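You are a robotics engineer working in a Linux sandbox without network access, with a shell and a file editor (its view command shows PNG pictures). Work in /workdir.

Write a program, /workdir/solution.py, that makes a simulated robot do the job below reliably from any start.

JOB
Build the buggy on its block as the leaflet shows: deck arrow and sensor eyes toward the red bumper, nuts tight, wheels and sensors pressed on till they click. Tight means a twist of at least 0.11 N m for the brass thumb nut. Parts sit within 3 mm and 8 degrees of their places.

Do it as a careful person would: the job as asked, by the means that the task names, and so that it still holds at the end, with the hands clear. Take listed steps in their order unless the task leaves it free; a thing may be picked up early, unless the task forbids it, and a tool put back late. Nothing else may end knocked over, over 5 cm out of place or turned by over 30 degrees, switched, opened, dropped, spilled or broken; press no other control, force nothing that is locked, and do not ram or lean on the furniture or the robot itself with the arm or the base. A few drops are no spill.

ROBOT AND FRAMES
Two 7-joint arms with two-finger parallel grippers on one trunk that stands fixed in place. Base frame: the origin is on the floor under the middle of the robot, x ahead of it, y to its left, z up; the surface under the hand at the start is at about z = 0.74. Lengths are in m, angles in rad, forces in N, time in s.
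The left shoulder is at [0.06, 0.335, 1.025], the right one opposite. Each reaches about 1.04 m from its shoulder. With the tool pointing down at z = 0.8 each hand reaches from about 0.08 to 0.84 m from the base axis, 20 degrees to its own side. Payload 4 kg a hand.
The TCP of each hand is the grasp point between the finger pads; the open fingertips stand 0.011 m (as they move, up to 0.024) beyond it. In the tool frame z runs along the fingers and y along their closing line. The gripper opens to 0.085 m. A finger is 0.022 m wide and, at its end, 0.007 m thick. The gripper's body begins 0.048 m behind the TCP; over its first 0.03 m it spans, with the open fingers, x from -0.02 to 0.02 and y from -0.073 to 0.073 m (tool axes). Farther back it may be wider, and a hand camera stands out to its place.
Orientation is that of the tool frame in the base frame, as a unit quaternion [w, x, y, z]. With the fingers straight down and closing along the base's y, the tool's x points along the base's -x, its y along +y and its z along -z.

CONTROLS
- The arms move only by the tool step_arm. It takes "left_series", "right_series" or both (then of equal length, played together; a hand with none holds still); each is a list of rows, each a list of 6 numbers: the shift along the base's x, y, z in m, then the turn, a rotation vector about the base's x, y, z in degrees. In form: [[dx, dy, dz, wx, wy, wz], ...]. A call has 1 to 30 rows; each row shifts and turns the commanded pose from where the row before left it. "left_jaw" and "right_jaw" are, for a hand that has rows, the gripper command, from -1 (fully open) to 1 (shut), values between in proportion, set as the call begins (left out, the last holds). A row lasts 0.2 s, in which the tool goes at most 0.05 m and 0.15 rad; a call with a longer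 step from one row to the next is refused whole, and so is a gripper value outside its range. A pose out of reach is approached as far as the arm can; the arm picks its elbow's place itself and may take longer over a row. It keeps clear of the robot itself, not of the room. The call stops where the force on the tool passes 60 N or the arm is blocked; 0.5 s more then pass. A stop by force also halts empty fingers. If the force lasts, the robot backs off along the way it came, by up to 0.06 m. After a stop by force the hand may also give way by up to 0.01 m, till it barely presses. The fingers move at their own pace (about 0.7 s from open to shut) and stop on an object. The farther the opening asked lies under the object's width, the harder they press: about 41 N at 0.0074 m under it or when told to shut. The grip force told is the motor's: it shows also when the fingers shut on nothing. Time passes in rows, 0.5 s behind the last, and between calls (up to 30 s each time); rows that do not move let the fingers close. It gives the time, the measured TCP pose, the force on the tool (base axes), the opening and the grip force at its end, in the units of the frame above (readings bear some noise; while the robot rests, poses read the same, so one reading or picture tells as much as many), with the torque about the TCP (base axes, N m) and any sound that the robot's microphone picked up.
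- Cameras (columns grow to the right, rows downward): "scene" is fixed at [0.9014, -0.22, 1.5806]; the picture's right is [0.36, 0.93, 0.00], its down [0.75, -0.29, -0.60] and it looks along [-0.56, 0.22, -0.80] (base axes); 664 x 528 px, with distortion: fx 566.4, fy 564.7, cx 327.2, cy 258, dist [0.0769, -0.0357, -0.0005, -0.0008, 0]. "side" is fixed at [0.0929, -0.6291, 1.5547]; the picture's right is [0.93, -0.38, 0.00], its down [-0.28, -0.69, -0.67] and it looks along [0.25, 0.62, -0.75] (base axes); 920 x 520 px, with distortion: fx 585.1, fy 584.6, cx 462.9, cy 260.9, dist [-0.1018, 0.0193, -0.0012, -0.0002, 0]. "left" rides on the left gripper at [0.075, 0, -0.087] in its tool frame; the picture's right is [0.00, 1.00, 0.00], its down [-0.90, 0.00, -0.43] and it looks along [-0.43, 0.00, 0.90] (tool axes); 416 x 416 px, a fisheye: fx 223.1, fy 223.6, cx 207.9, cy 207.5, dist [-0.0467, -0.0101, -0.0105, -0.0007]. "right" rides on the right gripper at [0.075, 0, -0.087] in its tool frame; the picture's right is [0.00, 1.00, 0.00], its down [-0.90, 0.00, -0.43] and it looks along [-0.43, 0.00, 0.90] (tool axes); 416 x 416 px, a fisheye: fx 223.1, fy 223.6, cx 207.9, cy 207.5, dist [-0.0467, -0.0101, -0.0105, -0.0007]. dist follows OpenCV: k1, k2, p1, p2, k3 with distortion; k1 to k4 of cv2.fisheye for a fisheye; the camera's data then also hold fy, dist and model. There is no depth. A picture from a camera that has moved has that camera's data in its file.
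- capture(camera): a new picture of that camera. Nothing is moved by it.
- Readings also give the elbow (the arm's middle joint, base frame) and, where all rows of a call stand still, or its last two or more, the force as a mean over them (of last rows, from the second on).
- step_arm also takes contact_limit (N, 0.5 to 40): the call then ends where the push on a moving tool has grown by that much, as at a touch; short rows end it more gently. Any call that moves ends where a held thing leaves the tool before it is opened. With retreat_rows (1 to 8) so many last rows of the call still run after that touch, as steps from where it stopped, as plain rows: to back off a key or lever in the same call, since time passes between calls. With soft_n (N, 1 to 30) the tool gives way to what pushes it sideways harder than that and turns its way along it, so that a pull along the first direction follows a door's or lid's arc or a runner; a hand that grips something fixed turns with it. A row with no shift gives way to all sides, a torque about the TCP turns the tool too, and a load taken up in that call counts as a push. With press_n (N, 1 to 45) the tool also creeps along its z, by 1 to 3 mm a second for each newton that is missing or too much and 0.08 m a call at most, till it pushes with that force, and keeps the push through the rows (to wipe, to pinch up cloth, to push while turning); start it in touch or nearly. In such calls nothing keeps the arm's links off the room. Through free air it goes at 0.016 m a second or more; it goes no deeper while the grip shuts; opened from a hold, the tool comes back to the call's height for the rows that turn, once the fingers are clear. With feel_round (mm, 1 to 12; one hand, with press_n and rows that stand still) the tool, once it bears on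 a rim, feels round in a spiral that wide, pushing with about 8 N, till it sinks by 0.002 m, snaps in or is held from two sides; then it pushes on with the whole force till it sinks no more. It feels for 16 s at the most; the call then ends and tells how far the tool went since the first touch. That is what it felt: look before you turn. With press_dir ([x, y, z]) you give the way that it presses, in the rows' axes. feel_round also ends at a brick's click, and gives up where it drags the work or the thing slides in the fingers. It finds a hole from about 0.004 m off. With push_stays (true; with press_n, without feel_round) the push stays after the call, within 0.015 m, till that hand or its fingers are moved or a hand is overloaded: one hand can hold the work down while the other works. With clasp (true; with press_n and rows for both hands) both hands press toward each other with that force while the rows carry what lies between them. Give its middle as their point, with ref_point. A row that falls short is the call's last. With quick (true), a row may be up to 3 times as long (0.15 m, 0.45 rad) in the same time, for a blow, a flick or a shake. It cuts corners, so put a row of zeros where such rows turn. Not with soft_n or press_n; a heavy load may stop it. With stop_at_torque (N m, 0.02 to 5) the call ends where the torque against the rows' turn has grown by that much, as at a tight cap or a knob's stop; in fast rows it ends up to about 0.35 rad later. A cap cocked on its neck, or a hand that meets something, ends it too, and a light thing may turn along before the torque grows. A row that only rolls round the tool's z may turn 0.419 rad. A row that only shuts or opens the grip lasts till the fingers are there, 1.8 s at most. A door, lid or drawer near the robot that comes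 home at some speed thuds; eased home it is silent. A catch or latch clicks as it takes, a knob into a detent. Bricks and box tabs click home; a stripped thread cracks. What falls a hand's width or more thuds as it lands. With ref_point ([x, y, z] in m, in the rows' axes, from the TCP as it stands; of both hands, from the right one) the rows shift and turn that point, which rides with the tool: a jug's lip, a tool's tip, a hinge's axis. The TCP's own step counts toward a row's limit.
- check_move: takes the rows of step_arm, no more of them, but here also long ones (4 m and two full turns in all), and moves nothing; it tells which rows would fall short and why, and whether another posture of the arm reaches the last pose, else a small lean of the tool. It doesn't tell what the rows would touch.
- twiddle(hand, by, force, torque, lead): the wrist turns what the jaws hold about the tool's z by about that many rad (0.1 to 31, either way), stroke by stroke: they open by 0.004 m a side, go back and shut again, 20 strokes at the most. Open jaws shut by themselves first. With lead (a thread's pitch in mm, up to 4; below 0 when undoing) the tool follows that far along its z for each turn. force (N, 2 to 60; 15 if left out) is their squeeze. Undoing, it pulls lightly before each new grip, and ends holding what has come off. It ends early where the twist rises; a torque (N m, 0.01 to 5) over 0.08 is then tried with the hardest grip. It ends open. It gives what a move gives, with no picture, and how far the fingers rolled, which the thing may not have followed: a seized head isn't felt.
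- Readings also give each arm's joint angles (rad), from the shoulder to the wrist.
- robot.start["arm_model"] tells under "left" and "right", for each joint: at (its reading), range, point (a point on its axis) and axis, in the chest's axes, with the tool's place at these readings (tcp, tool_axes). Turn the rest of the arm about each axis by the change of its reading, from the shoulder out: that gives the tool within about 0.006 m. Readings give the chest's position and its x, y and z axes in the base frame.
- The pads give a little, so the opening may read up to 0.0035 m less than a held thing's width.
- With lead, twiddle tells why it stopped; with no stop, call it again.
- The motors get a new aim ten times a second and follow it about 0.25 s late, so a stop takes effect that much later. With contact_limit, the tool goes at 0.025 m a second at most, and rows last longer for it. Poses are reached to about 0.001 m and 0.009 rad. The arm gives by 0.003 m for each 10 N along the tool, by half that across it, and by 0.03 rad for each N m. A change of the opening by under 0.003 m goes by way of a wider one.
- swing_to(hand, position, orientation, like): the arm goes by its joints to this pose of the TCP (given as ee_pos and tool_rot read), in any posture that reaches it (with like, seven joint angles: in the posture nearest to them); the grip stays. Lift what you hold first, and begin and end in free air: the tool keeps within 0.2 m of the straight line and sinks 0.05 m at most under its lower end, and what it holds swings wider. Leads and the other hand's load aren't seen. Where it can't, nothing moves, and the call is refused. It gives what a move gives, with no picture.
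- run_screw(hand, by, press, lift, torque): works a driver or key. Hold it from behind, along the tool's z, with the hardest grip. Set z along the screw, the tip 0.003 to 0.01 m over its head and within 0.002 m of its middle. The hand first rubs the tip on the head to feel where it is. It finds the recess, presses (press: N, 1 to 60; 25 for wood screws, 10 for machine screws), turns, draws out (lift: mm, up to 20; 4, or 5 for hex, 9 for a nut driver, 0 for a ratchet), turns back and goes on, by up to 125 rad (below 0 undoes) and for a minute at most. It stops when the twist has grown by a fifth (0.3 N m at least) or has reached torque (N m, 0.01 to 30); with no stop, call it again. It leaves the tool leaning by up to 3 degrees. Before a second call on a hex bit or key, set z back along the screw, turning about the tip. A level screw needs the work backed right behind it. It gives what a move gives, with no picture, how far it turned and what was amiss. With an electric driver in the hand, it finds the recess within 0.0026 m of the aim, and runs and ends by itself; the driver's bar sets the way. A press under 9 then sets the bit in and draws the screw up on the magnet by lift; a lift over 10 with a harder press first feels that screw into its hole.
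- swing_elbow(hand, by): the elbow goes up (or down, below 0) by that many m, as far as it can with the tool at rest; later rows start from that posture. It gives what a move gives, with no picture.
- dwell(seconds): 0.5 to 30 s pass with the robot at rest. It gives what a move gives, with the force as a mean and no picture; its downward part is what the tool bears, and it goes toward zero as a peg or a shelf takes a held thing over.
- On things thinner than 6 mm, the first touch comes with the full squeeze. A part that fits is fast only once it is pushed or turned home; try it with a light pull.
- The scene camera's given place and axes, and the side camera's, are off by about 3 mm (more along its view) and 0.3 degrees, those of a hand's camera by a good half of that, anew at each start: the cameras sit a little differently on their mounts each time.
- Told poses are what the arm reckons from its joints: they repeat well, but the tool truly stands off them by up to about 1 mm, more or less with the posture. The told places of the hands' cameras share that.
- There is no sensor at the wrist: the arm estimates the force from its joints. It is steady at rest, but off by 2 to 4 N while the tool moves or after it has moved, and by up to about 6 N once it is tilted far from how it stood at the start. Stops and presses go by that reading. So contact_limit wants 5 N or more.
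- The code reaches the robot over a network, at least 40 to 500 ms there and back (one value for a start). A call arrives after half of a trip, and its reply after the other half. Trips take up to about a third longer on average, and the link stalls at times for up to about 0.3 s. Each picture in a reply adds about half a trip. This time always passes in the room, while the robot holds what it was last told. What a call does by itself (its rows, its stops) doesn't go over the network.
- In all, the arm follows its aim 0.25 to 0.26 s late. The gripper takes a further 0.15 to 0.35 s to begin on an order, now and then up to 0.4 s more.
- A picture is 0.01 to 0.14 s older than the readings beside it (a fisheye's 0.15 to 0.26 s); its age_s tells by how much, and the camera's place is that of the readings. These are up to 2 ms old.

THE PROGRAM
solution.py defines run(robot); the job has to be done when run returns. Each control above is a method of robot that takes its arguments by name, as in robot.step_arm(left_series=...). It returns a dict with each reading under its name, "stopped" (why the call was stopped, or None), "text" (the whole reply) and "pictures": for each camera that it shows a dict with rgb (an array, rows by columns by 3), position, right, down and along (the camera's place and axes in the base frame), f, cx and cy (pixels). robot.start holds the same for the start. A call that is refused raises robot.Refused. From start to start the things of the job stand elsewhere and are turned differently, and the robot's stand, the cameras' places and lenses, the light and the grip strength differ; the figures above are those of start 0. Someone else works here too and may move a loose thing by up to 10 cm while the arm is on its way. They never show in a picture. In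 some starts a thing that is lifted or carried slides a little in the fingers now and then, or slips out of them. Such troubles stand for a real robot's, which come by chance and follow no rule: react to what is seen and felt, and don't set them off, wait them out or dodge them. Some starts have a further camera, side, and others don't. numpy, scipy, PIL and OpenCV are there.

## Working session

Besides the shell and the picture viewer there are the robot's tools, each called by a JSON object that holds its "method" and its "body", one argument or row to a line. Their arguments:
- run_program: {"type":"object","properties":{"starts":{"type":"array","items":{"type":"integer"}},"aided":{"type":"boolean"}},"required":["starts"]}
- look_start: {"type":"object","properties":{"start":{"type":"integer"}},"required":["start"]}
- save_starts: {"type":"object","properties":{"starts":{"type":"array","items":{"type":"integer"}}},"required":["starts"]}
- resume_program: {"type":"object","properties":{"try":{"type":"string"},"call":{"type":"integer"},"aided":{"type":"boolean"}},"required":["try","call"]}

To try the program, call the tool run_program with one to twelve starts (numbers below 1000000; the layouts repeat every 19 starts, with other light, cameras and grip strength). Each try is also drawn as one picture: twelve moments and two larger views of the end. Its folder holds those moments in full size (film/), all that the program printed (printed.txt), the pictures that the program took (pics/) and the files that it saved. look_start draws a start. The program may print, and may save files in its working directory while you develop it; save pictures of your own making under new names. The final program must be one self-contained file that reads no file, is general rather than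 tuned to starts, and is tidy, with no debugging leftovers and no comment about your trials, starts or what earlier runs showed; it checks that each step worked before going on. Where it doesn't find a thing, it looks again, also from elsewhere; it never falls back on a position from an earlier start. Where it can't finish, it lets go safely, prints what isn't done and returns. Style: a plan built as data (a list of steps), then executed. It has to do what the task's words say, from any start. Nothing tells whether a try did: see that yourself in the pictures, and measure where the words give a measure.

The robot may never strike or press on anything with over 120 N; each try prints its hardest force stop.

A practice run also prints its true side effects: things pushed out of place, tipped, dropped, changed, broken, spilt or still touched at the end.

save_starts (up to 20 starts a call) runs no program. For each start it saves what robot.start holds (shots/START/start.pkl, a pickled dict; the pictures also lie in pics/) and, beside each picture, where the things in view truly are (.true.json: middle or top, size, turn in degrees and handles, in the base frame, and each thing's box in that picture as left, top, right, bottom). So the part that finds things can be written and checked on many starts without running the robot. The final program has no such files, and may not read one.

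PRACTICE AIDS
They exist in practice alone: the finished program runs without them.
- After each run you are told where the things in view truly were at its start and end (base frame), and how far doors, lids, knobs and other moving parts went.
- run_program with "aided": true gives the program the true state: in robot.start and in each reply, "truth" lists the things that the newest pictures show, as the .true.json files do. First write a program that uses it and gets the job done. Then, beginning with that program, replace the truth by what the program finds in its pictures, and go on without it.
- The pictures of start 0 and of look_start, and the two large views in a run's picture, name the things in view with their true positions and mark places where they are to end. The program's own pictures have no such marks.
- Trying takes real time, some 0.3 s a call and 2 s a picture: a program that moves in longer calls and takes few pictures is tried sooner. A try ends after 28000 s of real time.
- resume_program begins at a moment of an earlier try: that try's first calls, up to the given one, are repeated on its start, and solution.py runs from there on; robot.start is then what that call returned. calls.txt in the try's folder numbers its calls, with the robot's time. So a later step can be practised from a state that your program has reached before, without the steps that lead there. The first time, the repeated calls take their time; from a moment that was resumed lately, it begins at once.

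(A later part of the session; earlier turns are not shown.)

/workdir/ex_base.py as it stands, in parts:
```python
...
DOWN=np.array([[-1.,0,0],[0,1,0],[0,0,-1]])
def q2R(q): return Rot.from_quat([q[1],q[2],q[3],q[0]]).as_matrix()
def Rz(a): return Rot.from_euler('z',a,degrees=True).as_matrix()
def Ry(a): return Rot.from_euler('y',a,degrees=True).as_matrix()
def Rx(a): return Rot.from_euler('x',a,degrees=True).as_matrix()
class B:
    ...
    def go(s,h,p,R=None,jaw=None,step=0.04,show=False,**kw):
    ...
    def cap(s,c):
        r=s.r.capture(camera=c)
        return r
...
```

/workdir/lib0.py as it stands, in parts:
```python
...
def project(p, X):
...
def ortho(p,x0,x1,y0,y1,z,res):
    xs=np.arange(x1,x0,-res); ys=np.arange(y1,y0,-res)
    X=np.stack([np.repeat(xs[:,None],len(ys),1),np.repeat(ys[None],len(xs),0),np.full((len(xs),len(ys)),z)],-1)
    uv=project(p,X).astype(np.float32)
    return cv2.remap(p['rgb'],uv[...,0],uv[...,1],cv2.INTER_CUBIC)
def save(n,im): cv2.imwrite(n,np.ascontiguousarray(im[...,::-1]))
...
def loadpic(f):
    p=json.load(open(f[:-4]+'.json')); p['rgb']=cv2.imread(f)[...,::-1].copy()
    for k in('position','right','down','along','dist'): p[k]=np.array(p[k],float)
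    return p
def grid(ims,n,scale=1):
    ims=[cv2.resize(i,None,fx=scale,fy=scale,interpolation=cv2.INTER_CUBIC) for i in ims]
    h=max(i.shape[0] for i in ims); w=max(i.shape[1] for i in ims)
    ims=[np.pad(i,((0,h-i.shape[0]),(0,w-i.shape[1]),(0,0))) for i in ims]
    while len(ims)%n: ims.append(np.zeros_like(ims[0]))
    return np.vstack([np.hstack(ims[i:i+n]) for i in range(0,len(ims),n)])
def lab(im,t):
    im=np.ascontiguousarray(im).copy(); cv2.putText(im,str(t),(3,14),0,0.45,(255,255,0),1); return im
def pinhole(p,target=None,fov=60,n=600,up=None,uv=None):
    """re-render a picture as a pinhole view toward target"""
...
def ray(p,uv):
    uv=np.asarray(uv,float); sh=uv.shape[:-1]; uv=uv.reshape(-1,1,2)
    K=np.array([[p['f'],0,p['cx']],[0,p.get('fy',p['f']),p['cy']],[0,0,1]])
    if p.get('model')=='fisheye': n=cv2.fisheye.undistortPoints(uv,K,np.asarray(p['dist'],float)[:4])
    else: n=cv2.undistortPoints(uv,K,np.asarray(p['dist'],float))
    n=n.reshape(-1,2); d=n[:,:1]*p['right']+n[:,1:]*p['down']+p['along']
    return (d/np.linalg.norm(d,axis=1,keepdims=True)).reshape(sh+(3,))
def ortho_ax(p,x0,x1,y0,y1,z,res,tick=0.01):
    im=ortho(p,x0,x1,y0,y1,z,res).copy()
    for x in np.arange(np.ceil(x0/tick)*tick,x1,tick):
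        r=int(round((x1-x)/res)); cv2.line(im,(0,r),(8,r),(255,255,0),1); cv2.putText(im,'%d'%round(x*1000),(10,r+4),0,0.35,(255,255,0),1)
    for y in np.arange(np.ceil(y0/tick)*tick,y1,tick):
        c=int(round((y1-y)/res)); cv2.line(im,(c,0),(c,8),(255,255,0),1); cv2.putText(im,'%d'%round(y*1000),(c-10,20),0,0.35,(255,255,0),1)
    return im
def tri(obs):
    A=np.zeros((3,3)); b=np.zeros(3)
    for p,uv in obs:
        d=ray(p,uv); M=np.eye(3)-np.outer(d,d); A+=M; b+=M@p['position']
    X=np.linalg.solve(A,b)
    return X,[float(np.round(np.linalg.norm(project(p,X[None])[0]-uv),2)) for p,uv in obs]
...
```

```bash
cd /workdir; head -40 runs/004_start0/printed.txt | cut -c1-190; grep -n "^left\|^right" runs/004_start0/printed.txt | tail -9; python3 -c "
from lib0 import *
fs=sorted(glob.glob('runs/004_start0/pics/*.png'))[4:]
print([f[-13:] for f in fs])
"
```

```text
right [ 0.45 -0.4   0.85] -> [0.4497, -0.4004, 0.8503] [0.9, 1.1, -1.6] 0.0852
1 [0, 0, 0, 0, 0, 0] {} | 2.9 [0.4499, -0.4001, 0.8506] [-0.001, -0.002, 1.0, -0.001] [0.6, 1.0, -1.8] 0.0852 0.0 None
1 [0, 0, 0, 0, 0, 0] {} | 4.0 [0.4498, -0.4001, 0.8506] [-0.001, -0.002, 1.0, -0.001] [0.5, 1.1, -1.6] 0.0852 0.1 None
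1 [0, 0, 0, 0, 0, 0] {} | 5.0 [0.4499, -0.4001, 0.8506] [-0.001, -0.002, 1.0, -0.001] [0.5, 1.4, -1.4] 0.0852 0.1 None
1 [0.0003, 0.0, 0.0, 0.0, 0.0, 0.0] {} | 6.1 [0.4499, -0.4001, 0.8506] [-0.001, -0.002, 1.0, -0.001] [0.1, 1.6, -0.8] 0.0852 0.0 None
1 [0.0003, 0.0, 0.0, 0.0, 0.0, 0.0] {} | 7.1 [0.4504, -0.4005, 0.8507] [-0.001, -0.002, 1.0, -0.001] [-0.9, 1.8, -0.8] 0.0852 0.1 None
1 [0.0003, 0.0, 0.0, 0.0, 0.0, 0.0] {} | 8.2 [0.4504, -0.4004, 0.8507] [-0.001, -0.002, 1.0, -0.001] [-0.7, 2.0, -1.0] 0.0852 0.1 None
1 [0.0003, 0.0, 0.0, 0.0, 0.0, 0.0] {} | 9.2 [0.4508, -0.3992, 0.8507] [-0.001, -0.002, 1.0, -0.001] [-1.3, 1.7, -1.1] 0.0852 0.1 None
1 [-0.0003, 0.0003, 0.0, 0.0, 0.0, 0.0] {} | 10.3 [0.4507, -0.3994, 0.8506] [-0.001, -0.002, 1.0, -0.001] [-1.4, 1.8, -1.2] 0.0852 0.0 None
1 [-0.0003, 0.0003, 0.0, 0.0, 0.0, 0.0] {} | 11.3 [0.4508, -0.3994, 0.8506] [-0.001, -0.002, 1.0, -0.001] [-1.3, 1.7, -1.3] 0.0852 0.0 None
1 [-0.0003, 0.0003, 0.0, 0.0, 0.0, 0.0] {} | 12.4 [0.45, -0.3992, 0.8505] [-0.001, -0.002, 1.0, -0.001] [-0.5, 0.8, -1.7] 0.0852 0.0 None
1 [0.0, 0.0, -0.01, 0.0, 0.0, 0.0] {} | 13.5 [0.4499, -0.3989, 0.8403] [-0.001, -0.001, 1.0, -0.001] [-1.1, 2.9, -0.7] 0.0852 0.0 None
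1 [0.0, 0.0, -0.01, 0.0, 0.0, 0.0] {} | 14.5 [0.4504, -0.3988, 0.8302] [-0.001, -0.002, 1.0, -0.001] [0.9, 1.3, -0.5] 0.0852 0.0 None
1 [0.0, 0.0, -0.01, 0.0, 0.0, 0.0] {} | 15.6 [0.4495, -0.3994, 0.8197] [-0.001, -0.002, 1.0, -0.001] [1.1, 1.7, 0.2] 0.0852 0.2 None
1 [0.0, 0.0, 0.01, 0.0, 0.0, 0.0] {} | 16.6 [0.45, -0.3985, 0.8302] [0.0, -0.002, 1.0, 0.0] [1.0, 2.1, 0.5] 0.0852 0.1 None
1 [0.0, 0.0, 0.01, 0.0, 0.0, 0.0] {} | 17.7 [0.4505, -0.3992, 0.8407] [0.0, -0.001, 1.0, -0.001] [0.0, 2.2, -0.5] 0.0852 0.1 None
1 [0.0, 0.0, 0.01, 0.0, 0.0, 0.0] {} | 18.7 [0.4503, -0.3993, 0.8503] [-0.001, -0.002, 1.0, -0.001] [2.7, 2.7, -1.3] 0.0852 0.0 None
1 [0, 0, 0, 0, 0, 0] {'right_jaw': -0.5} | 20.1 [0.4504, -0.3994, 0.8504] [-0.001, -0.002, 1.0, -0.001] [2.4, 2.0, -1.7] 0.0643 0.1 None
1 [0, 0, 0, 0, 0, 0] {'right_jaw': 0} | 21.8 [0.4504, -0.3994, 0.8504] [-0.001, -0.002, 1.0, -0.001] [2.5, 2.4, -2.0] 0.0425 0.1 None
1 [0, 0, 0, 0, 0, 0] {'right_jaw': 0.5} | 23.4 [0.4504, -0.3994, 0.8504] [-0.001, -0.002, 1.0, -0.001] [2.5, 2.5, -1.6] 0.0211 0.0 None
1 [0, 0, 0, 0, 0, 0] {'right_jaw': 0.7} | 24.9 [0.4504, -0.3994, 0.8504] [-0.001, -0.002, 1.0, -0.001] [2.7, 2.3, -1.6] 0.0132 0.1 None
1 [0, 0, 0, 0, 0, 0] {'right_jaw': 1} | 26.7 [0.4504, -0.3994, 0.8504] [-0.001, -0.002, 1.0, -0.001] [3.3, 2.4, -1.7] 0.0 31.4 None
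right [ 0.45  -0.4    0.775] -> [0.4494, -0.3998, 0.7747] [1.6, 1.3, -1.5] 0.0847
15 [0.0, 0.0, -0.03, 0.0, 0.0, 0.0] {'contact_limit': 6} | 32.4 [0.4495, -0.3995, 0.7504] [-0.001, 0.003, 1.0, 0.001] [0.4, 2.3, 0.2] 0.0847 0.5 stopped in row 15 (right hand): the force on 
1, 0.333, 1.393, 2.508]
left_elbow: [0.276, 0.341, 1.3858]
right_ee_pos: [0.4495, -0.3995, 0.7504]
right_tool_rot: [-0.001, 0.003, 1.0, 0.001]
right_ft_force: [0.4, 2.3, 0.2]
right_ft_torque: [-0.31, 0.08, 0.13]
right_grip_width: 0.0847
right_finger_force: 0.5
right_joint angles: [0.229, 0.763, 0.592, 2.047, -0.791, 0.574, -2.22]
right_elbow: [0.347, -0.2701, 1.3271]
right joints allow a turn about the tool's z of: [1.222, -6.283]
chest position: [0.0001, -0.0, 1.0247]
chest axes: [[1.0, 0.0, 0.0], [0.0, 1.0, 0.0], [0.0, 0.0, 1.0]]
stopped in row 15 (right hand): the force on the tool changed by as much as was asked; the commanded pose now lies on the row's line, as far along as the tool got
2 [0, 0, 0, 0, 0, 0] {} | 33.7 [0.4495, -0.3995, 0.7504] [-0.001, 0.003, 1.0, 0.001] [0.2, 2.3, 0.4] 0.0847 0.4 None
right [ 0.45  -0.4    0.775] -> [0.4504, -0.4006, 0.7743] [0.6, 0.7, -1.7] 0.06
52:right [ 0.45  -0.4    0.775] -> [0.4506, -0.4, 0.7748] [1.1, 1.5, -0.2] 0.0
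56:right [ 0.45 -0.4   0.9 ] -> [0.4494, -0.3997, 0.9007] [1.5, 1.5, -1.4] 0.0
57:right [ 0.42 -0.15  0.98] -> [0.43, -0.241, 0.9501] [0.2, 2.2, -1.5] 0.0
58:left [0.42 0.2  0.98] -> [0.4197, 0.2001, 0.9803] [0.9, 0.7, -0.9] 0.0852
59:left [0.42 0.1  0.98] -> [0.4195, 0.0992, 0.9801] [1.2, -0.1, -0.5] 0.0852
60:left [0.42 0.03 1.  ] -> [0.4206, 0.0332, 1.0001] [1.2, 0.2, -0.1] 0.0852
61:left [0.42 0.   1.03] -> [0.4191, 0.0009, 1.0291] [2.2, -3.2, -0.9] 0.0852
66:right [ 0.42 -0.15  0.98] -> [0.4303, -0.2423, 0.9502] [1.2, 2.2, -0.9] 0.0173
67:right [ 0.42 -0.15  0.98] -> [0.4211, -0.1483, 0.981] [0.0, 1.7, -0.8] 0.0173
['/057_left.png', '/059_left.png', '060_right.png', '/063_left.png', '064_right.png', '/066_left.png', '067_right.png', '/070_left.png', '071_right.png', '/073_left.png', '/076_left.png']
```

```bash
cd /workdir; cat >> lib0.py <<'EOF'
def planeview(p,o,ex,ey,r,res,tick=0.01):
    """view of the plane through o; r=(a0,a1,b0,b1) along ex (columns) and ey (rows)"""
    a=np.arange(r[0],r[1],res); b=np.arange(r[2],r[3],res)
    X=np.asarray(o)+a[None,:,None]*np.asarray(ex)+b[:,None,None]*np.asarray(ey)
    m=project(p,X).astype(np.float32); im=cv2.remap(p['rgb'],m[...,0],m[...,1],cv2.INTER_CUBIC)
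    im=(255*(im/255.)**0.6).astype(np.uint8)
    for x in np.arange(np.ceil(r[2]/tick)*tick,r[3],tick):
        k=int(round((x-r[2])/res)); cv2.line(im,(0,k),(8,k),(255,255,0),1); cv2.putText(im,'%d'%round(x*1000),(10,k+4),0,0.35,(255,255,0),1)
    for y in np.arange(np.ceil(r[0]/tick)*tick,r[1],tick):
        c=int(round((y-r[0])/res)); cv2.line(im,(c,0),(c,8),(255,255,0),1); cv2.putText(im,'%d'%round(y*1000),(c-10,20),0,0.35,(255,255,0),1)
    return im
EOF
python3 -c "
from lib0 import *
from ex_base import *
P=lambda n: loadpic(glob.glob('runs/004_start0/pics/%03d_*.png'%n)[0])
R=q2R([0.0, 0.479, 0.878, 0.0]); o=np.array([0.4307, -0.2412, 0.9501])
print(P(59)['position'], R.T@(P(59)['position']-o))
ims=[planeview(P(n),o,R[:,1],R[:,2],(-0.1,0.1,-0.16,0.04),0.0004,0.02) for n in (59,63,66,70)]
ims+=[cv2.resize(P(n)['rgb'],(500,500)) for n in (73,76,64,71)]
save('v/a.png',grid(ims,4,0.8))
"
```

```text
[0.4192 0.1155 1.0184] [ 0.30615602  0.18340019 -0.0683    ]
```

View /workdir/v/a.png

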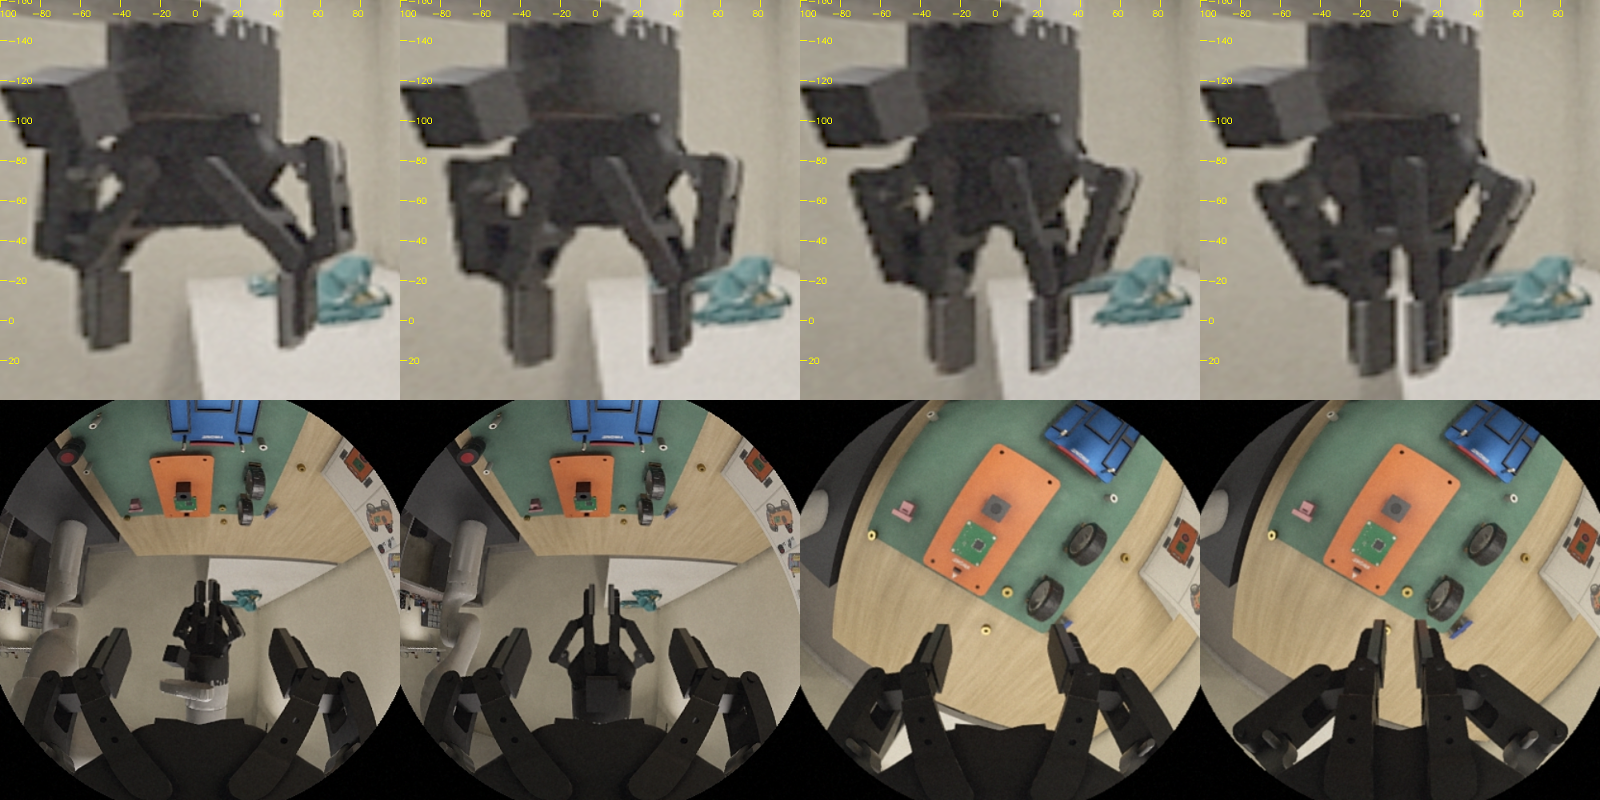

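```bash
cd /workdir
cat > ex2.py <<'EOF'
from lib0 import *
P=lambda n: loadpic(glob.glob('runs/003_start0/pics/%03d_*.png'%n)[0])
def onz(p,uv,z):
    d=ray(p,uv); return p['position']+d*(z-p['position'][2])/d[2]
def dark_center(p,X,r=0.0035,sign=-1):
    X=np.array(X,float)
    for it in range(3):
        res=0.0001
        o=ortho(p,X[0]-r,X[0]+r,X[1]-r,X[1]+r,X[2],res).astype(float).mean(2)*sign
        w=np.clip(o-np.percentile(o,70),0,None); n0,n1=w.shape
        X[0]+=r-res*(w.sum(1)@np.arange(n0))/w.sum(); X[1]+=r-res*(w.sum(0)@np.arange(n1))/w.sum()
    return project(p,X[None])[0]
for X,ns in [((0.402,0.155,0.771),(19,21,26,28)),((0.508,-0.073,0.771),(21,23)),((0.279,-0.005,0.771),(55,58)),((0.231,-0.103,0.771),(55,53)),((0.426,-0.117,0.766),(48,50)),((0.354,-0.117,0.766),(48,50)),((0.426,-0.287,0.766),(48,50)),((0.354,-0.287,0.766),(48,50))]:
    obs=[(P(n),dark_center(P(n),X)) for n in ns]
    print(X,np.round(tri(obs)[0],4),tri(obs)[1],[np.round(onz(p,uv,X[2])[:2],4).tolist() for p,uv in obs])
ims=[ortho_ax(P(48),0.33,0.45,-0.31,-0.16,0.7665,0.0002),ortho_ax(P(50),0.33,0.45,-0.25,-0.1,0.7915,0.0002),ortho_ax(P(26),0.33,0.39,0.17,0.245,0.77,0.0001),ortho_ax(P(55),0.21,0.27,-0.09,-0.015,0.785,0.0001)]
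save('v/a.png',grid(ims,2))
EOF
python3 ex2.py
```

```text
(0.402, 0.155, 0.771) [0.4008 0.155  0.7692] [0.18, 0.09, 0.41, 0.4] [[0.401, 0.1542], [0.4009, 0.1538], [0.4003, 0.1553], [0.4004, 0.1564]]
(0.508, -0.073, 0.771) [ 0.5073 -0.0736  0.768 ] [0.04, 0.04] [[0.5055, -0.0718], [0.5056, -0.0729]]
(0.279, -0.005, 0.771) [ 0.2782 -0.0069  0.7698] [0.55, 0.66] [[0.2782, -0.0074], [0.2776, -0.0063]]
(0.231, -0.103, 0.771) [ 0.2305 -0.1047  0.7715] [0.49, 0.45] [[0.2302, -0.105], [0.2307, -0.1041]]
(0.426, -0.117, 0.766) [ 0.4239 -0.1184  0.7682] [0.12, 0.16] [[0.4249, -0.1163], [0.4246, -0.1178]]
(0.354, -0.117, 0.766) [ 0.3534 -0.1185  0.7686] [0.02, 0.02] [[0.3532, -0.116], [0.3532, -0.1178]]
(0.426, -0.287, 0.766) [ 0.4249 -0.2882  0.7671] [0.17, 0.16] [[0.4252, -0.2884], [0.4255, -0.2892]]
(0.354, -0.287, 0.766) [ 0.354  -0.2879  0.7679] [0.17, 0.12] [[0.354, -0.2883], [0.3537, -0.2896]]
```

View /workdir/v/a.png

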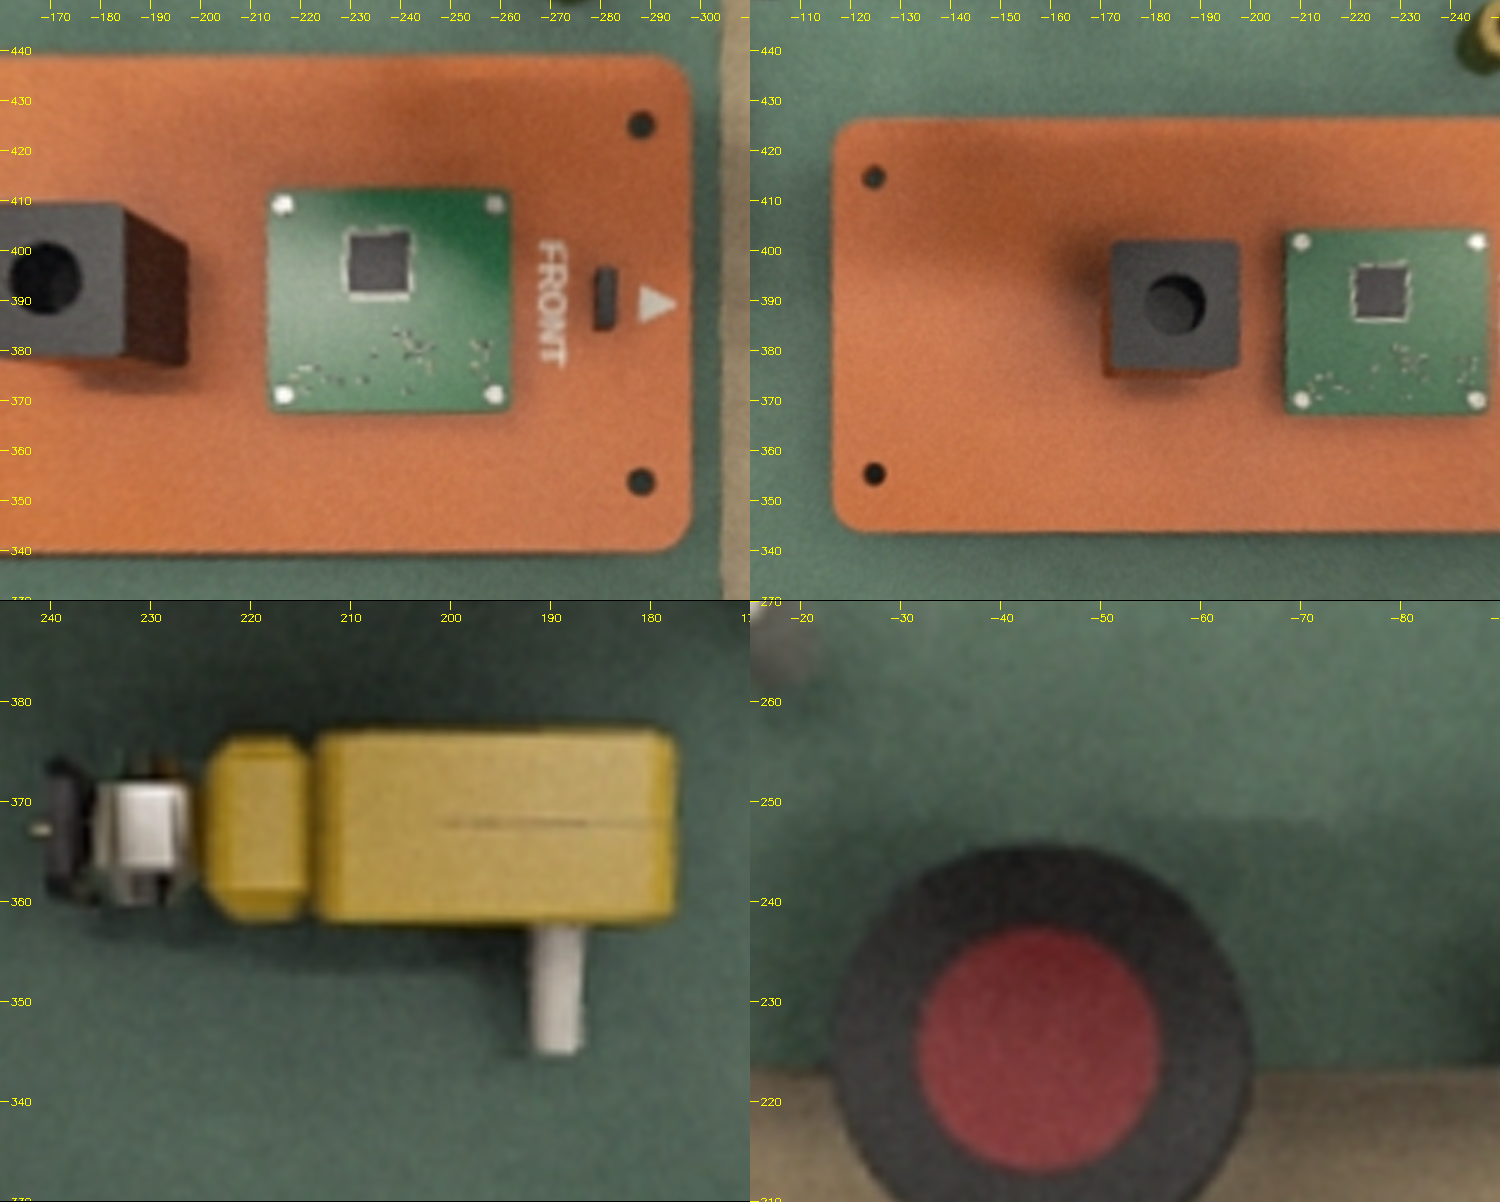

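```bash
cd /workdir; cat > ex2.py <<'EOF'
from lib0 import *
P=lambda n: loadpic(glob.glob('runs/003_start0/pics/%03d_*.png'%n)[0])
def blue_quad(p,X):
    uv=project(p,np.array([X]))[0]; im=cv2.resize(p['rgb'],None,fx=4,fy=4,interpolation=cv2.INTER_CUBIC).astype(float)
    m=((im[...,2]-im[...,0])>35).astype(np.uint8)
    n,l,st,c=cv2.connectedComponentsWithStats(m)
    i=1+np.argmin([np.linalg.norm(c[k]/4-uv)+1e3*(st[k,4]<500) for k in range(1,n)])
    cnt=cv2.findContours((l==i).astype(np.uint8),cv2.RETR_EXTERNAL,cv2.CHAIN_APPROX_NONE)[0][0]
    q=cv2.approxPolyN(cnt,4).reshape(4,2); return (q+0.5)/4-0.5
a=blue_quad(P(63),(0.585,-0.3,0.755)); b=blue_quad(P(66),(0.585,-0.3,0.755))
best=min(([tri([(P(63),a[i]),(P(66),np.roll(b,k,0)[i])]) for i in range(4)] for k in range(4)),key=lambda L:sum(sum(e) for _,e in L))
C=np.array([x for x,_ in best]); print(np.round(C,4),[e for _,e in best],C.mean(0),[np.linalg.norm(C[i]-C[i-1]) for i in range(4)])
EOF
python3 ex2.py
```

```text
[[ 0.5747 -0.2584  0.7584]
 [ 0.5908 -0.2632  0.7481]
 [ 0.5839 -0.3065  0.7465]
 [ 0.5672 -0.3035  0.7592]] [[0.6, 0.35], [0.6, 0.44], [0.06, 0.07], [0.58, 0.4]] [ 0.57914891 -0.28291007  0.75303061] [np.float64(0.04577308631099542), np.float64(0.019645255508451535), np.float64(0.043788018685766116), np.float64(0.021143845663891127)]
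```

```bash
cd /workdir; cat ex_base.py > solution.py; cat >> solution.py <<'EOF'
def run(robot):
    b=B(robot); Z=[0]*6
    J=lambda w:1-2*w/0.085
    def jaw(h,j):
        b.last=robot.step_arm(**{h+'_series':[Z],h+'_jaw':j}); print('jaw',j,b.last[h+'_grip_width'],b.last[h+'_finger_force'])
    def pick(h,p,R,w):
        p=np.array(p); up=np.array([0,0,0.07])
        b.go(h,p+up*2,R,jaw=J(w)); b.cap(h); b.go(h,p+up/4,R); b.go(h,p,R,step=0.004,contact_limit=10); b.cap(h); jaw(h,1); b.cap(h); b.go(h,p+up*2,R,step=0.02); b.cap(h)
    def put(h,p,R,w):
        p=np.array(p); up=np.array([0,0,0.07])
        b.go(h,p+up*2,R); b.go(h,p+up/7,R); b.go(h,p+up/140,R,step=0.004,contact_limit=10); jaw(h,J(w)); b.go(h,p+up*2,R,step=0.02)
    def show(tip):
        Rt=Rx(45)
        b.go('right',[0.42,-0.12,0.97],Rz(90)@DOWN)
        for yaw in (90,180,270):
            b.go('right',[0.42,-0.09,0.95],Rt@Rz(yaw)@DOWN); b.cap('left')
        b.go('right',[0.42,-0.09,0.94],Rx(15)@Rz(270)@DOWN); b.cap('left')
        for yaw in (180,90):
            b.go('right',[0.42,-0.09,0.94],Rx(15)@Rz(yaw)@DOWN); b.cap('left')
        b.go('right',[0.42,-0.2,0.97],Rz(90)@DOWN)
    b.go('left',[0.42,0.2,0.98],Rz(135)@DOWN)
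    b.go('left',[0.42,0.1,0.98],Rz(270)@DOWN)
    b.go('left',[0.42,0.0,0.97],Rz(270)@Ry(-45)@DOWN)
    R=Rz(-9)@Ry(-28)@DOWN; p=np.array([0.581,-0.283,0.753])-R[:,2]*0.018
    pick('right',p,R,0.06); show(0.02); put('right',p,R,0.06)
    R=Rz(0)@DOWN; p=[0.512,-0.154,0.791]
    pick('right',p,R,0.075); show(0.02); put('right',p,R,0.075)
    b.go('left',[0.42,0.1,0.97])
    R=Rz(90)@DOWN; p=[0.2245,-0.043,0.788]
    b.go('right',[0.33,-0.12,0.95],R)
    pick('right',p,R,0.06); b.go('right',[0.42,-0.12,0.97],Rz(90)@DOWN); b.go('left',[0.42,0.0,0.97]); show(0.02)
EOF
```

```text
(no output)
```

{"method": "run_program", "body": {
  "starts": [0]
}}

```text
start 0: the program ran to its end; ended at 148 s after 86 calls; force stops 0; side effects: wj scanner is still touched; picture: runs/005_start0/film.png
truly, at the start (base frame, m): purple drive battery middle [0.343, 0.095, 0.757], turned -138.0 degrees; yellow gear motor middle [0.361, 0.209, 0.759], turned 90.0 degrees; white deck spacer middle [0.279, -0.005, 0.759], turned 147.0 degrees; yellow gear motor middle [0.429, 0.209, 0.759], turned 90.0 degrees; white deck spacer middle [0.231, -0.103, 0.759], turned 84.0 degrees; yellow gear motor middle [0.361, 0.315, 0.759], turned -90.0 degrees; white deck spacer middle [0.508, -0.073, 0.759], turned 5.0 degrees; yellow gear motor middle [0.429, 0.315, 0.759], turned -90.0 degrees; white deck spacer middle [0.402, 0.155, 0.759], turned -139.0 degrees; orange buggy deck middle [0.39, -0.202, 0.776], turned -90.0 degrees; white-rimmed road wheel middle [0.512, 0.216, 0.778], turned -90.0 degrees; white-rimmed road wheel middle [0.512, 0.311, 0.778], turned -90.0 degrees; white-rimmed road wheel middle [0.512, -0.154, 0.778], turned -90.0 degrees; white-rimmed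 road wheel middle [0.512, -0.249, 0.778], turned -90.0 degrees; brass thumb nut middle [0.597, -0.124, 0.745], turned 77.0 degrees; brass thumb nut middle [0.244, -0.305, 0.753], turned 5.0 degrees
truly, at the end (base frame, m): purple drive battery middle [0.343, 0.095, 0.757], turned -138.0 degrees; yellow gear motor middle [0.361, 0.209, 0.759], turned 90.0 degrees; white deck spacer middle [0.279, -0.005, 0.759], turned 147.0 degrees; yellow gear motor middle [0.428, 0.209, 0.759], turned 90.0 degrees; white deck spacer middle [0.231, -0.103, 0.759], turned 84.0 degrees; yellow gear motor middle [0.361, 0.315, 0.759], turned -90.0 degrees; white deck spacer middle [0.508, -0.073, 0.759], turned 5.0 degrees; yellow gear motor middle [0.428, 0.314, 0.759], turned -90.0 degrees; white deck spacer middle [0.402, 0.155, 0.759], turned -139.0 degrees; orange buggy deck middle [0.39, -0.202, 0.776], turned -90.0 degrees; white-rimmed road wheel middle [0.511, 0.216, 0.778], turned -90.0 degrees; white-rimmed road wheel middle [0.511, 0.311, 0.778], turned -90.0 degrees; white-rimmed road wheel middle [0.51, -0.155, 0.778], turned -90.0 degrees; white-rimmed road wheel middle [0.511, -0.249, 0.778], turned -90.0 degrees; brass thumb nut middle [0.597, -0.124, 0.745], turned 77.0 degrees; brass thumb nut middle [0.244, -0.305, 0.753], turned 5.0 degrees
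8077] [1.6, 1.8, -1.0] 0.0749
right [ 0.512 -0.154  0.791] -> [0.5125, -0.154, 0.7922] [-1.3, 0.5, -0.1] 0.0749
jaw 1 0.0605 40.1
right [ 0.512 -0.154  0.931] -> [0.512, -0.1534, 0.9311] [1.1, 1.8, -1.1] 0.0605
right [ 0.42 -0.12  0.97] -> [0.4198, -0.1199, 0.9687] [0.5, 1.7, -1.3] 0.0605
right [ 0.42 -0.09  0.95] -> [0.4202, -0.09, 0.9507] [-1.2, 0.4, -1.1] 0.0605
right [ 0.42 -0.09  0.95] -> [0.4207, -0.0902, 0.9492] [0.2, 0.1, -0.7] 0.0605
right [ 0.42 -0.09  0.95] -> [0.4187, -0.0899, 0.9504] [-0.3, -0.8, -0.8] 0.0605
right [ 0.42 -0.09  0.94] -> [0.4199, -0.0903, 0.94] [-1.6, 0.2, -0.9] 0.0605
right [ 0.42 -0.09  0.94] -> [0.4202, -0.0898, 0.9401] [0.9, 0.1, 0.5] 0.0605
right [ 0.42 -0.09  0.94] -> [0.4194, -0.0898, 0.9399] [0.8, 1.6, -1.8] 0.0605
right [ 0.42 -0.2   0.97] -> [0.4206, -0.2002, 0.9701] [-1.7, 0.7, 0.0] 0.0605
right [ 0.512 -0.154  0.931] -> [0.5119, -0.1555, 0.9302] [-0.1, 2.2, -0.8] 0.0605
right [ 0.512 -0.154  0.801] -> [0.5125, -0.1537, 0.8011] [0.3, 2.1, -1.6] 0.0605
right [ 0.512  -0.154   0.7915] -> [0.5113, -0.1534, 0.7922] [0.5, 0.6, 1.2] 0.0605
jaw -0.7647058823529409 0.0749 0.0
right [ 0.512 -0.154  0.931] -> [0.5121, -0.1542, 0.9322] [0.2, 2.1, -1.3] 0.0749
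left [0.42 0.1  0.97] -> [0.4189, 0.1003, 0.9703] [2.7, -1.2, 0.5] 0.0852
right [ 0.33 -0.12  0.95] -> [0.3294, -0.1199, 0.95] [-0.9, 1.2, -0.9] 0.0749
right [ 0.2245 -0.043   0.928 ] -> [0.2244, -0.0435, 0.9276] [1.3, 1.6, -0.3] 0.06
right [ 0.2245 -0.043   0.8055] -> [0.2242, -0.0434, 0.8049] [2.4, 0.0, -3.2] 0.06
right [ 0.2245 -0.043   0.788 ] -> [0.2246, -0.0425, 0.7885] [0.6, 1.5, -2.2] 0.06
jaw 1 0.0437 40.8
right [ 0.2245 -0.043   0.928 ] -> [0.2247, -0.0439, 0.9279] [0.3, 0.3, -1.5] 0.0437
right [ 0.42 -0.12  0.97] -> [0.4198, -0.1197, 0.9688] [0.4, 1.3, -1.7] 0.0437
left [0.42 0.   0.97] -> [0.4205, 0.001, 0.9696] [1.9, -1.5, -0.3] 0.0852
right [ 0.42 -0.12  0.97] -> [0.4198, -0.1194, 0.9698] [1.1, 0.1, -0.7] 0.0437
right [ 0.42 -0.09  0.95] -> [0.4198, -0.0897, 0.9502] [-0.5, 0.8, -1.2] 0.0432
right [ 0.42 -0.09  0.95] -> [0.4199, -0.0907, 0.9495] [-0.4, -0.3, -2.3] 0.0432
right [ 0.42 -0.09  0.95] -> [0.4199, -0.0895, 0.9496] [1.2, 0.8, -0.4] 0.0432
right [ 0.42 -0.09  0.94] -> [0.4197, -0.0898, 0.9408] [-0.1, 0.4, -0.3] 0.0432
right [ 0.42 -0.09  0.94] -> [0.4197, -0.09, 0.9395] [0.2, 1.4, -0.8] 0.0432
right [ 0.42 -0.09  0.94] -> [0.4199, -0.0904, 0.9388] [1.1, 0.8, -0.4] 0.0432
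right [ 0.42 -0.2   0.97] -> [0.4199, -0.1996, 0.9711] [2.9, -0.2, -2.3] 0.0432
```

```bash
cd /workdir; grep -n "jaw\|STOP" runs/005_start0/printed.txt; ls runs/005_start0/pics/*.png | xargs -n1 basename | tr '\n' ' '
```

```text
7:jaw 1 0.0449 40.6
20:jaw -0.4117647058823528 0.0595 0.0
25:jaw 1 0.0605 40.1
38:jaw -0.7647058823529409 0.0749 0.0
45:jaw 1 0.0437 40.8
000_left.png 000_right.png 000_scene.png 000_side.png 006_right.png 010_right.png 012_right.png 015_right.png 019_left.png 021_left.png 024_left.png 026_left.png 029_left.png 031_left.png 042_right.png 046_right.png 048_right.png 051_right.png 055_left.png 057_left.png 060_left.png 062_left.png 065_left.png 067_left.png 080_right.png 084_right.png 087_right.png 089_right.png 095_left.png 098_left.png 100_left.png 102_left.png 105_left.png 107_left.png 
```

```bash
cd /workdir; python3 -c "
from lib0 import *
from ex_base import *
P=lambda n: loadpic(glob.glob('runs/005_start0/pics/%03d_*.png'%n)[0])
ims=[]
for ns,fov in (((19,21,24,26,29,31),26),((55,57,60,62,65,67),34),((95,98,100,102,105,107),28)):
    for k,n in enumerate(ns):
        t=np.array([0.42,-0.09,0.95])+Rx(45)@[0,0,-0.02] if k<3 else np.array([0.42,-0.09,0.94])+Rx(15)@[0,0,-0.02]
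        im=pinhole(P(n),t,fov,266,up=(0,0,1)); ims.append(lab((255*(im/255.)**0.7).astype(np.uint8),n))
for n in (12,15,48,51,87,89):
    ims.append(lab(cv2.resize(P(n)['rgb'][150:330,118:298],(266,266),interpolation=cv2.INTER_CUBIC),n))
save('v/a.png',grid(ims,6))
"
```

```text
(no output)
```

View /workdir/v/a.png

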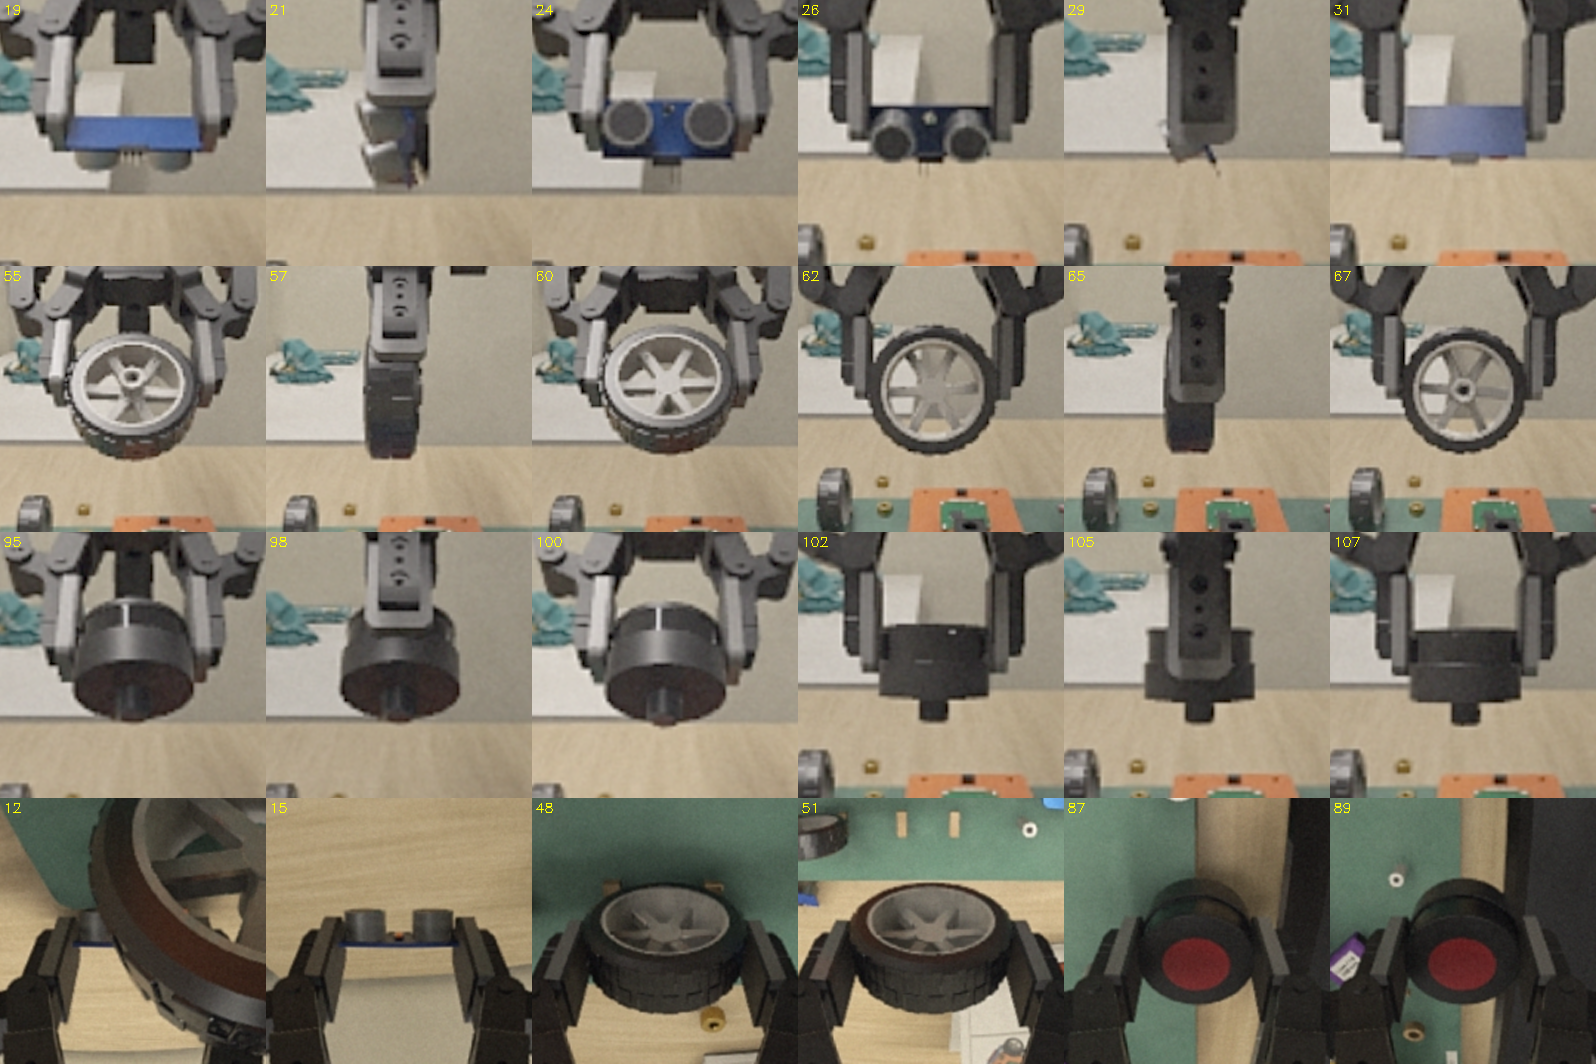

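```bash
cd /workdir; python3 -c "
from lib0 import *
from ex_base import *
P=lambda n: loadpic(glob.glob('runs/005_start0/pics/%03d_*.png'%n)[0])
ims=[]
R=Rx(15)@Rz(90)@DOWN; o=np.array([0.4199, -0.0904, 0.9388])
ims.append(planeview(P(107),o,R[:,1],R[:,2],(-0.04,0.04,-0.02,0.06),0.00016))
R=Rx(15)@Rz(180)@DOWN; o=np.array([0.4202, -0.0898, 0.9401])
ims.append(planeview(P(65),o,R[:,0],R[:,2],(-0.04,0.04,-0.025,0.055),0.00016))
R=Rx(15)@Rz(90)@DOWN; o=np.array([0.4194, -0.0898, 0.9399])
ims.append(planeview(P(67),o-R[:,0]*0.011,R[:,1],R[:,2],(-0.04,0.04,-0.025,0.055),0.00016))
R=Rx(45)@Rz(270)@DOWN; o=np.array([0.42, -0.09, 0.95]); R2=R@Ry(-28)
ims.append(planeview(P(24),o+R[:,2]*0.018,R2[:,1],R2[:,2],(-0.03,0.03,-0.03,0.03),0.00012))
R=Rx(15)@Rz(180)@DOWN; o=np.array([0.42, -0.09, 0.94])
ims.append(planeview(P(29),o,R[:,0],R[:,2],(-0.03,0.03,-0.015,0.045),0.00012))
ims.append(pinhole(P(6),(0.579,-0.283,0.753),22,500))
save('v/a.png',grid(ims,3))
"
```

```text
(no output)
```

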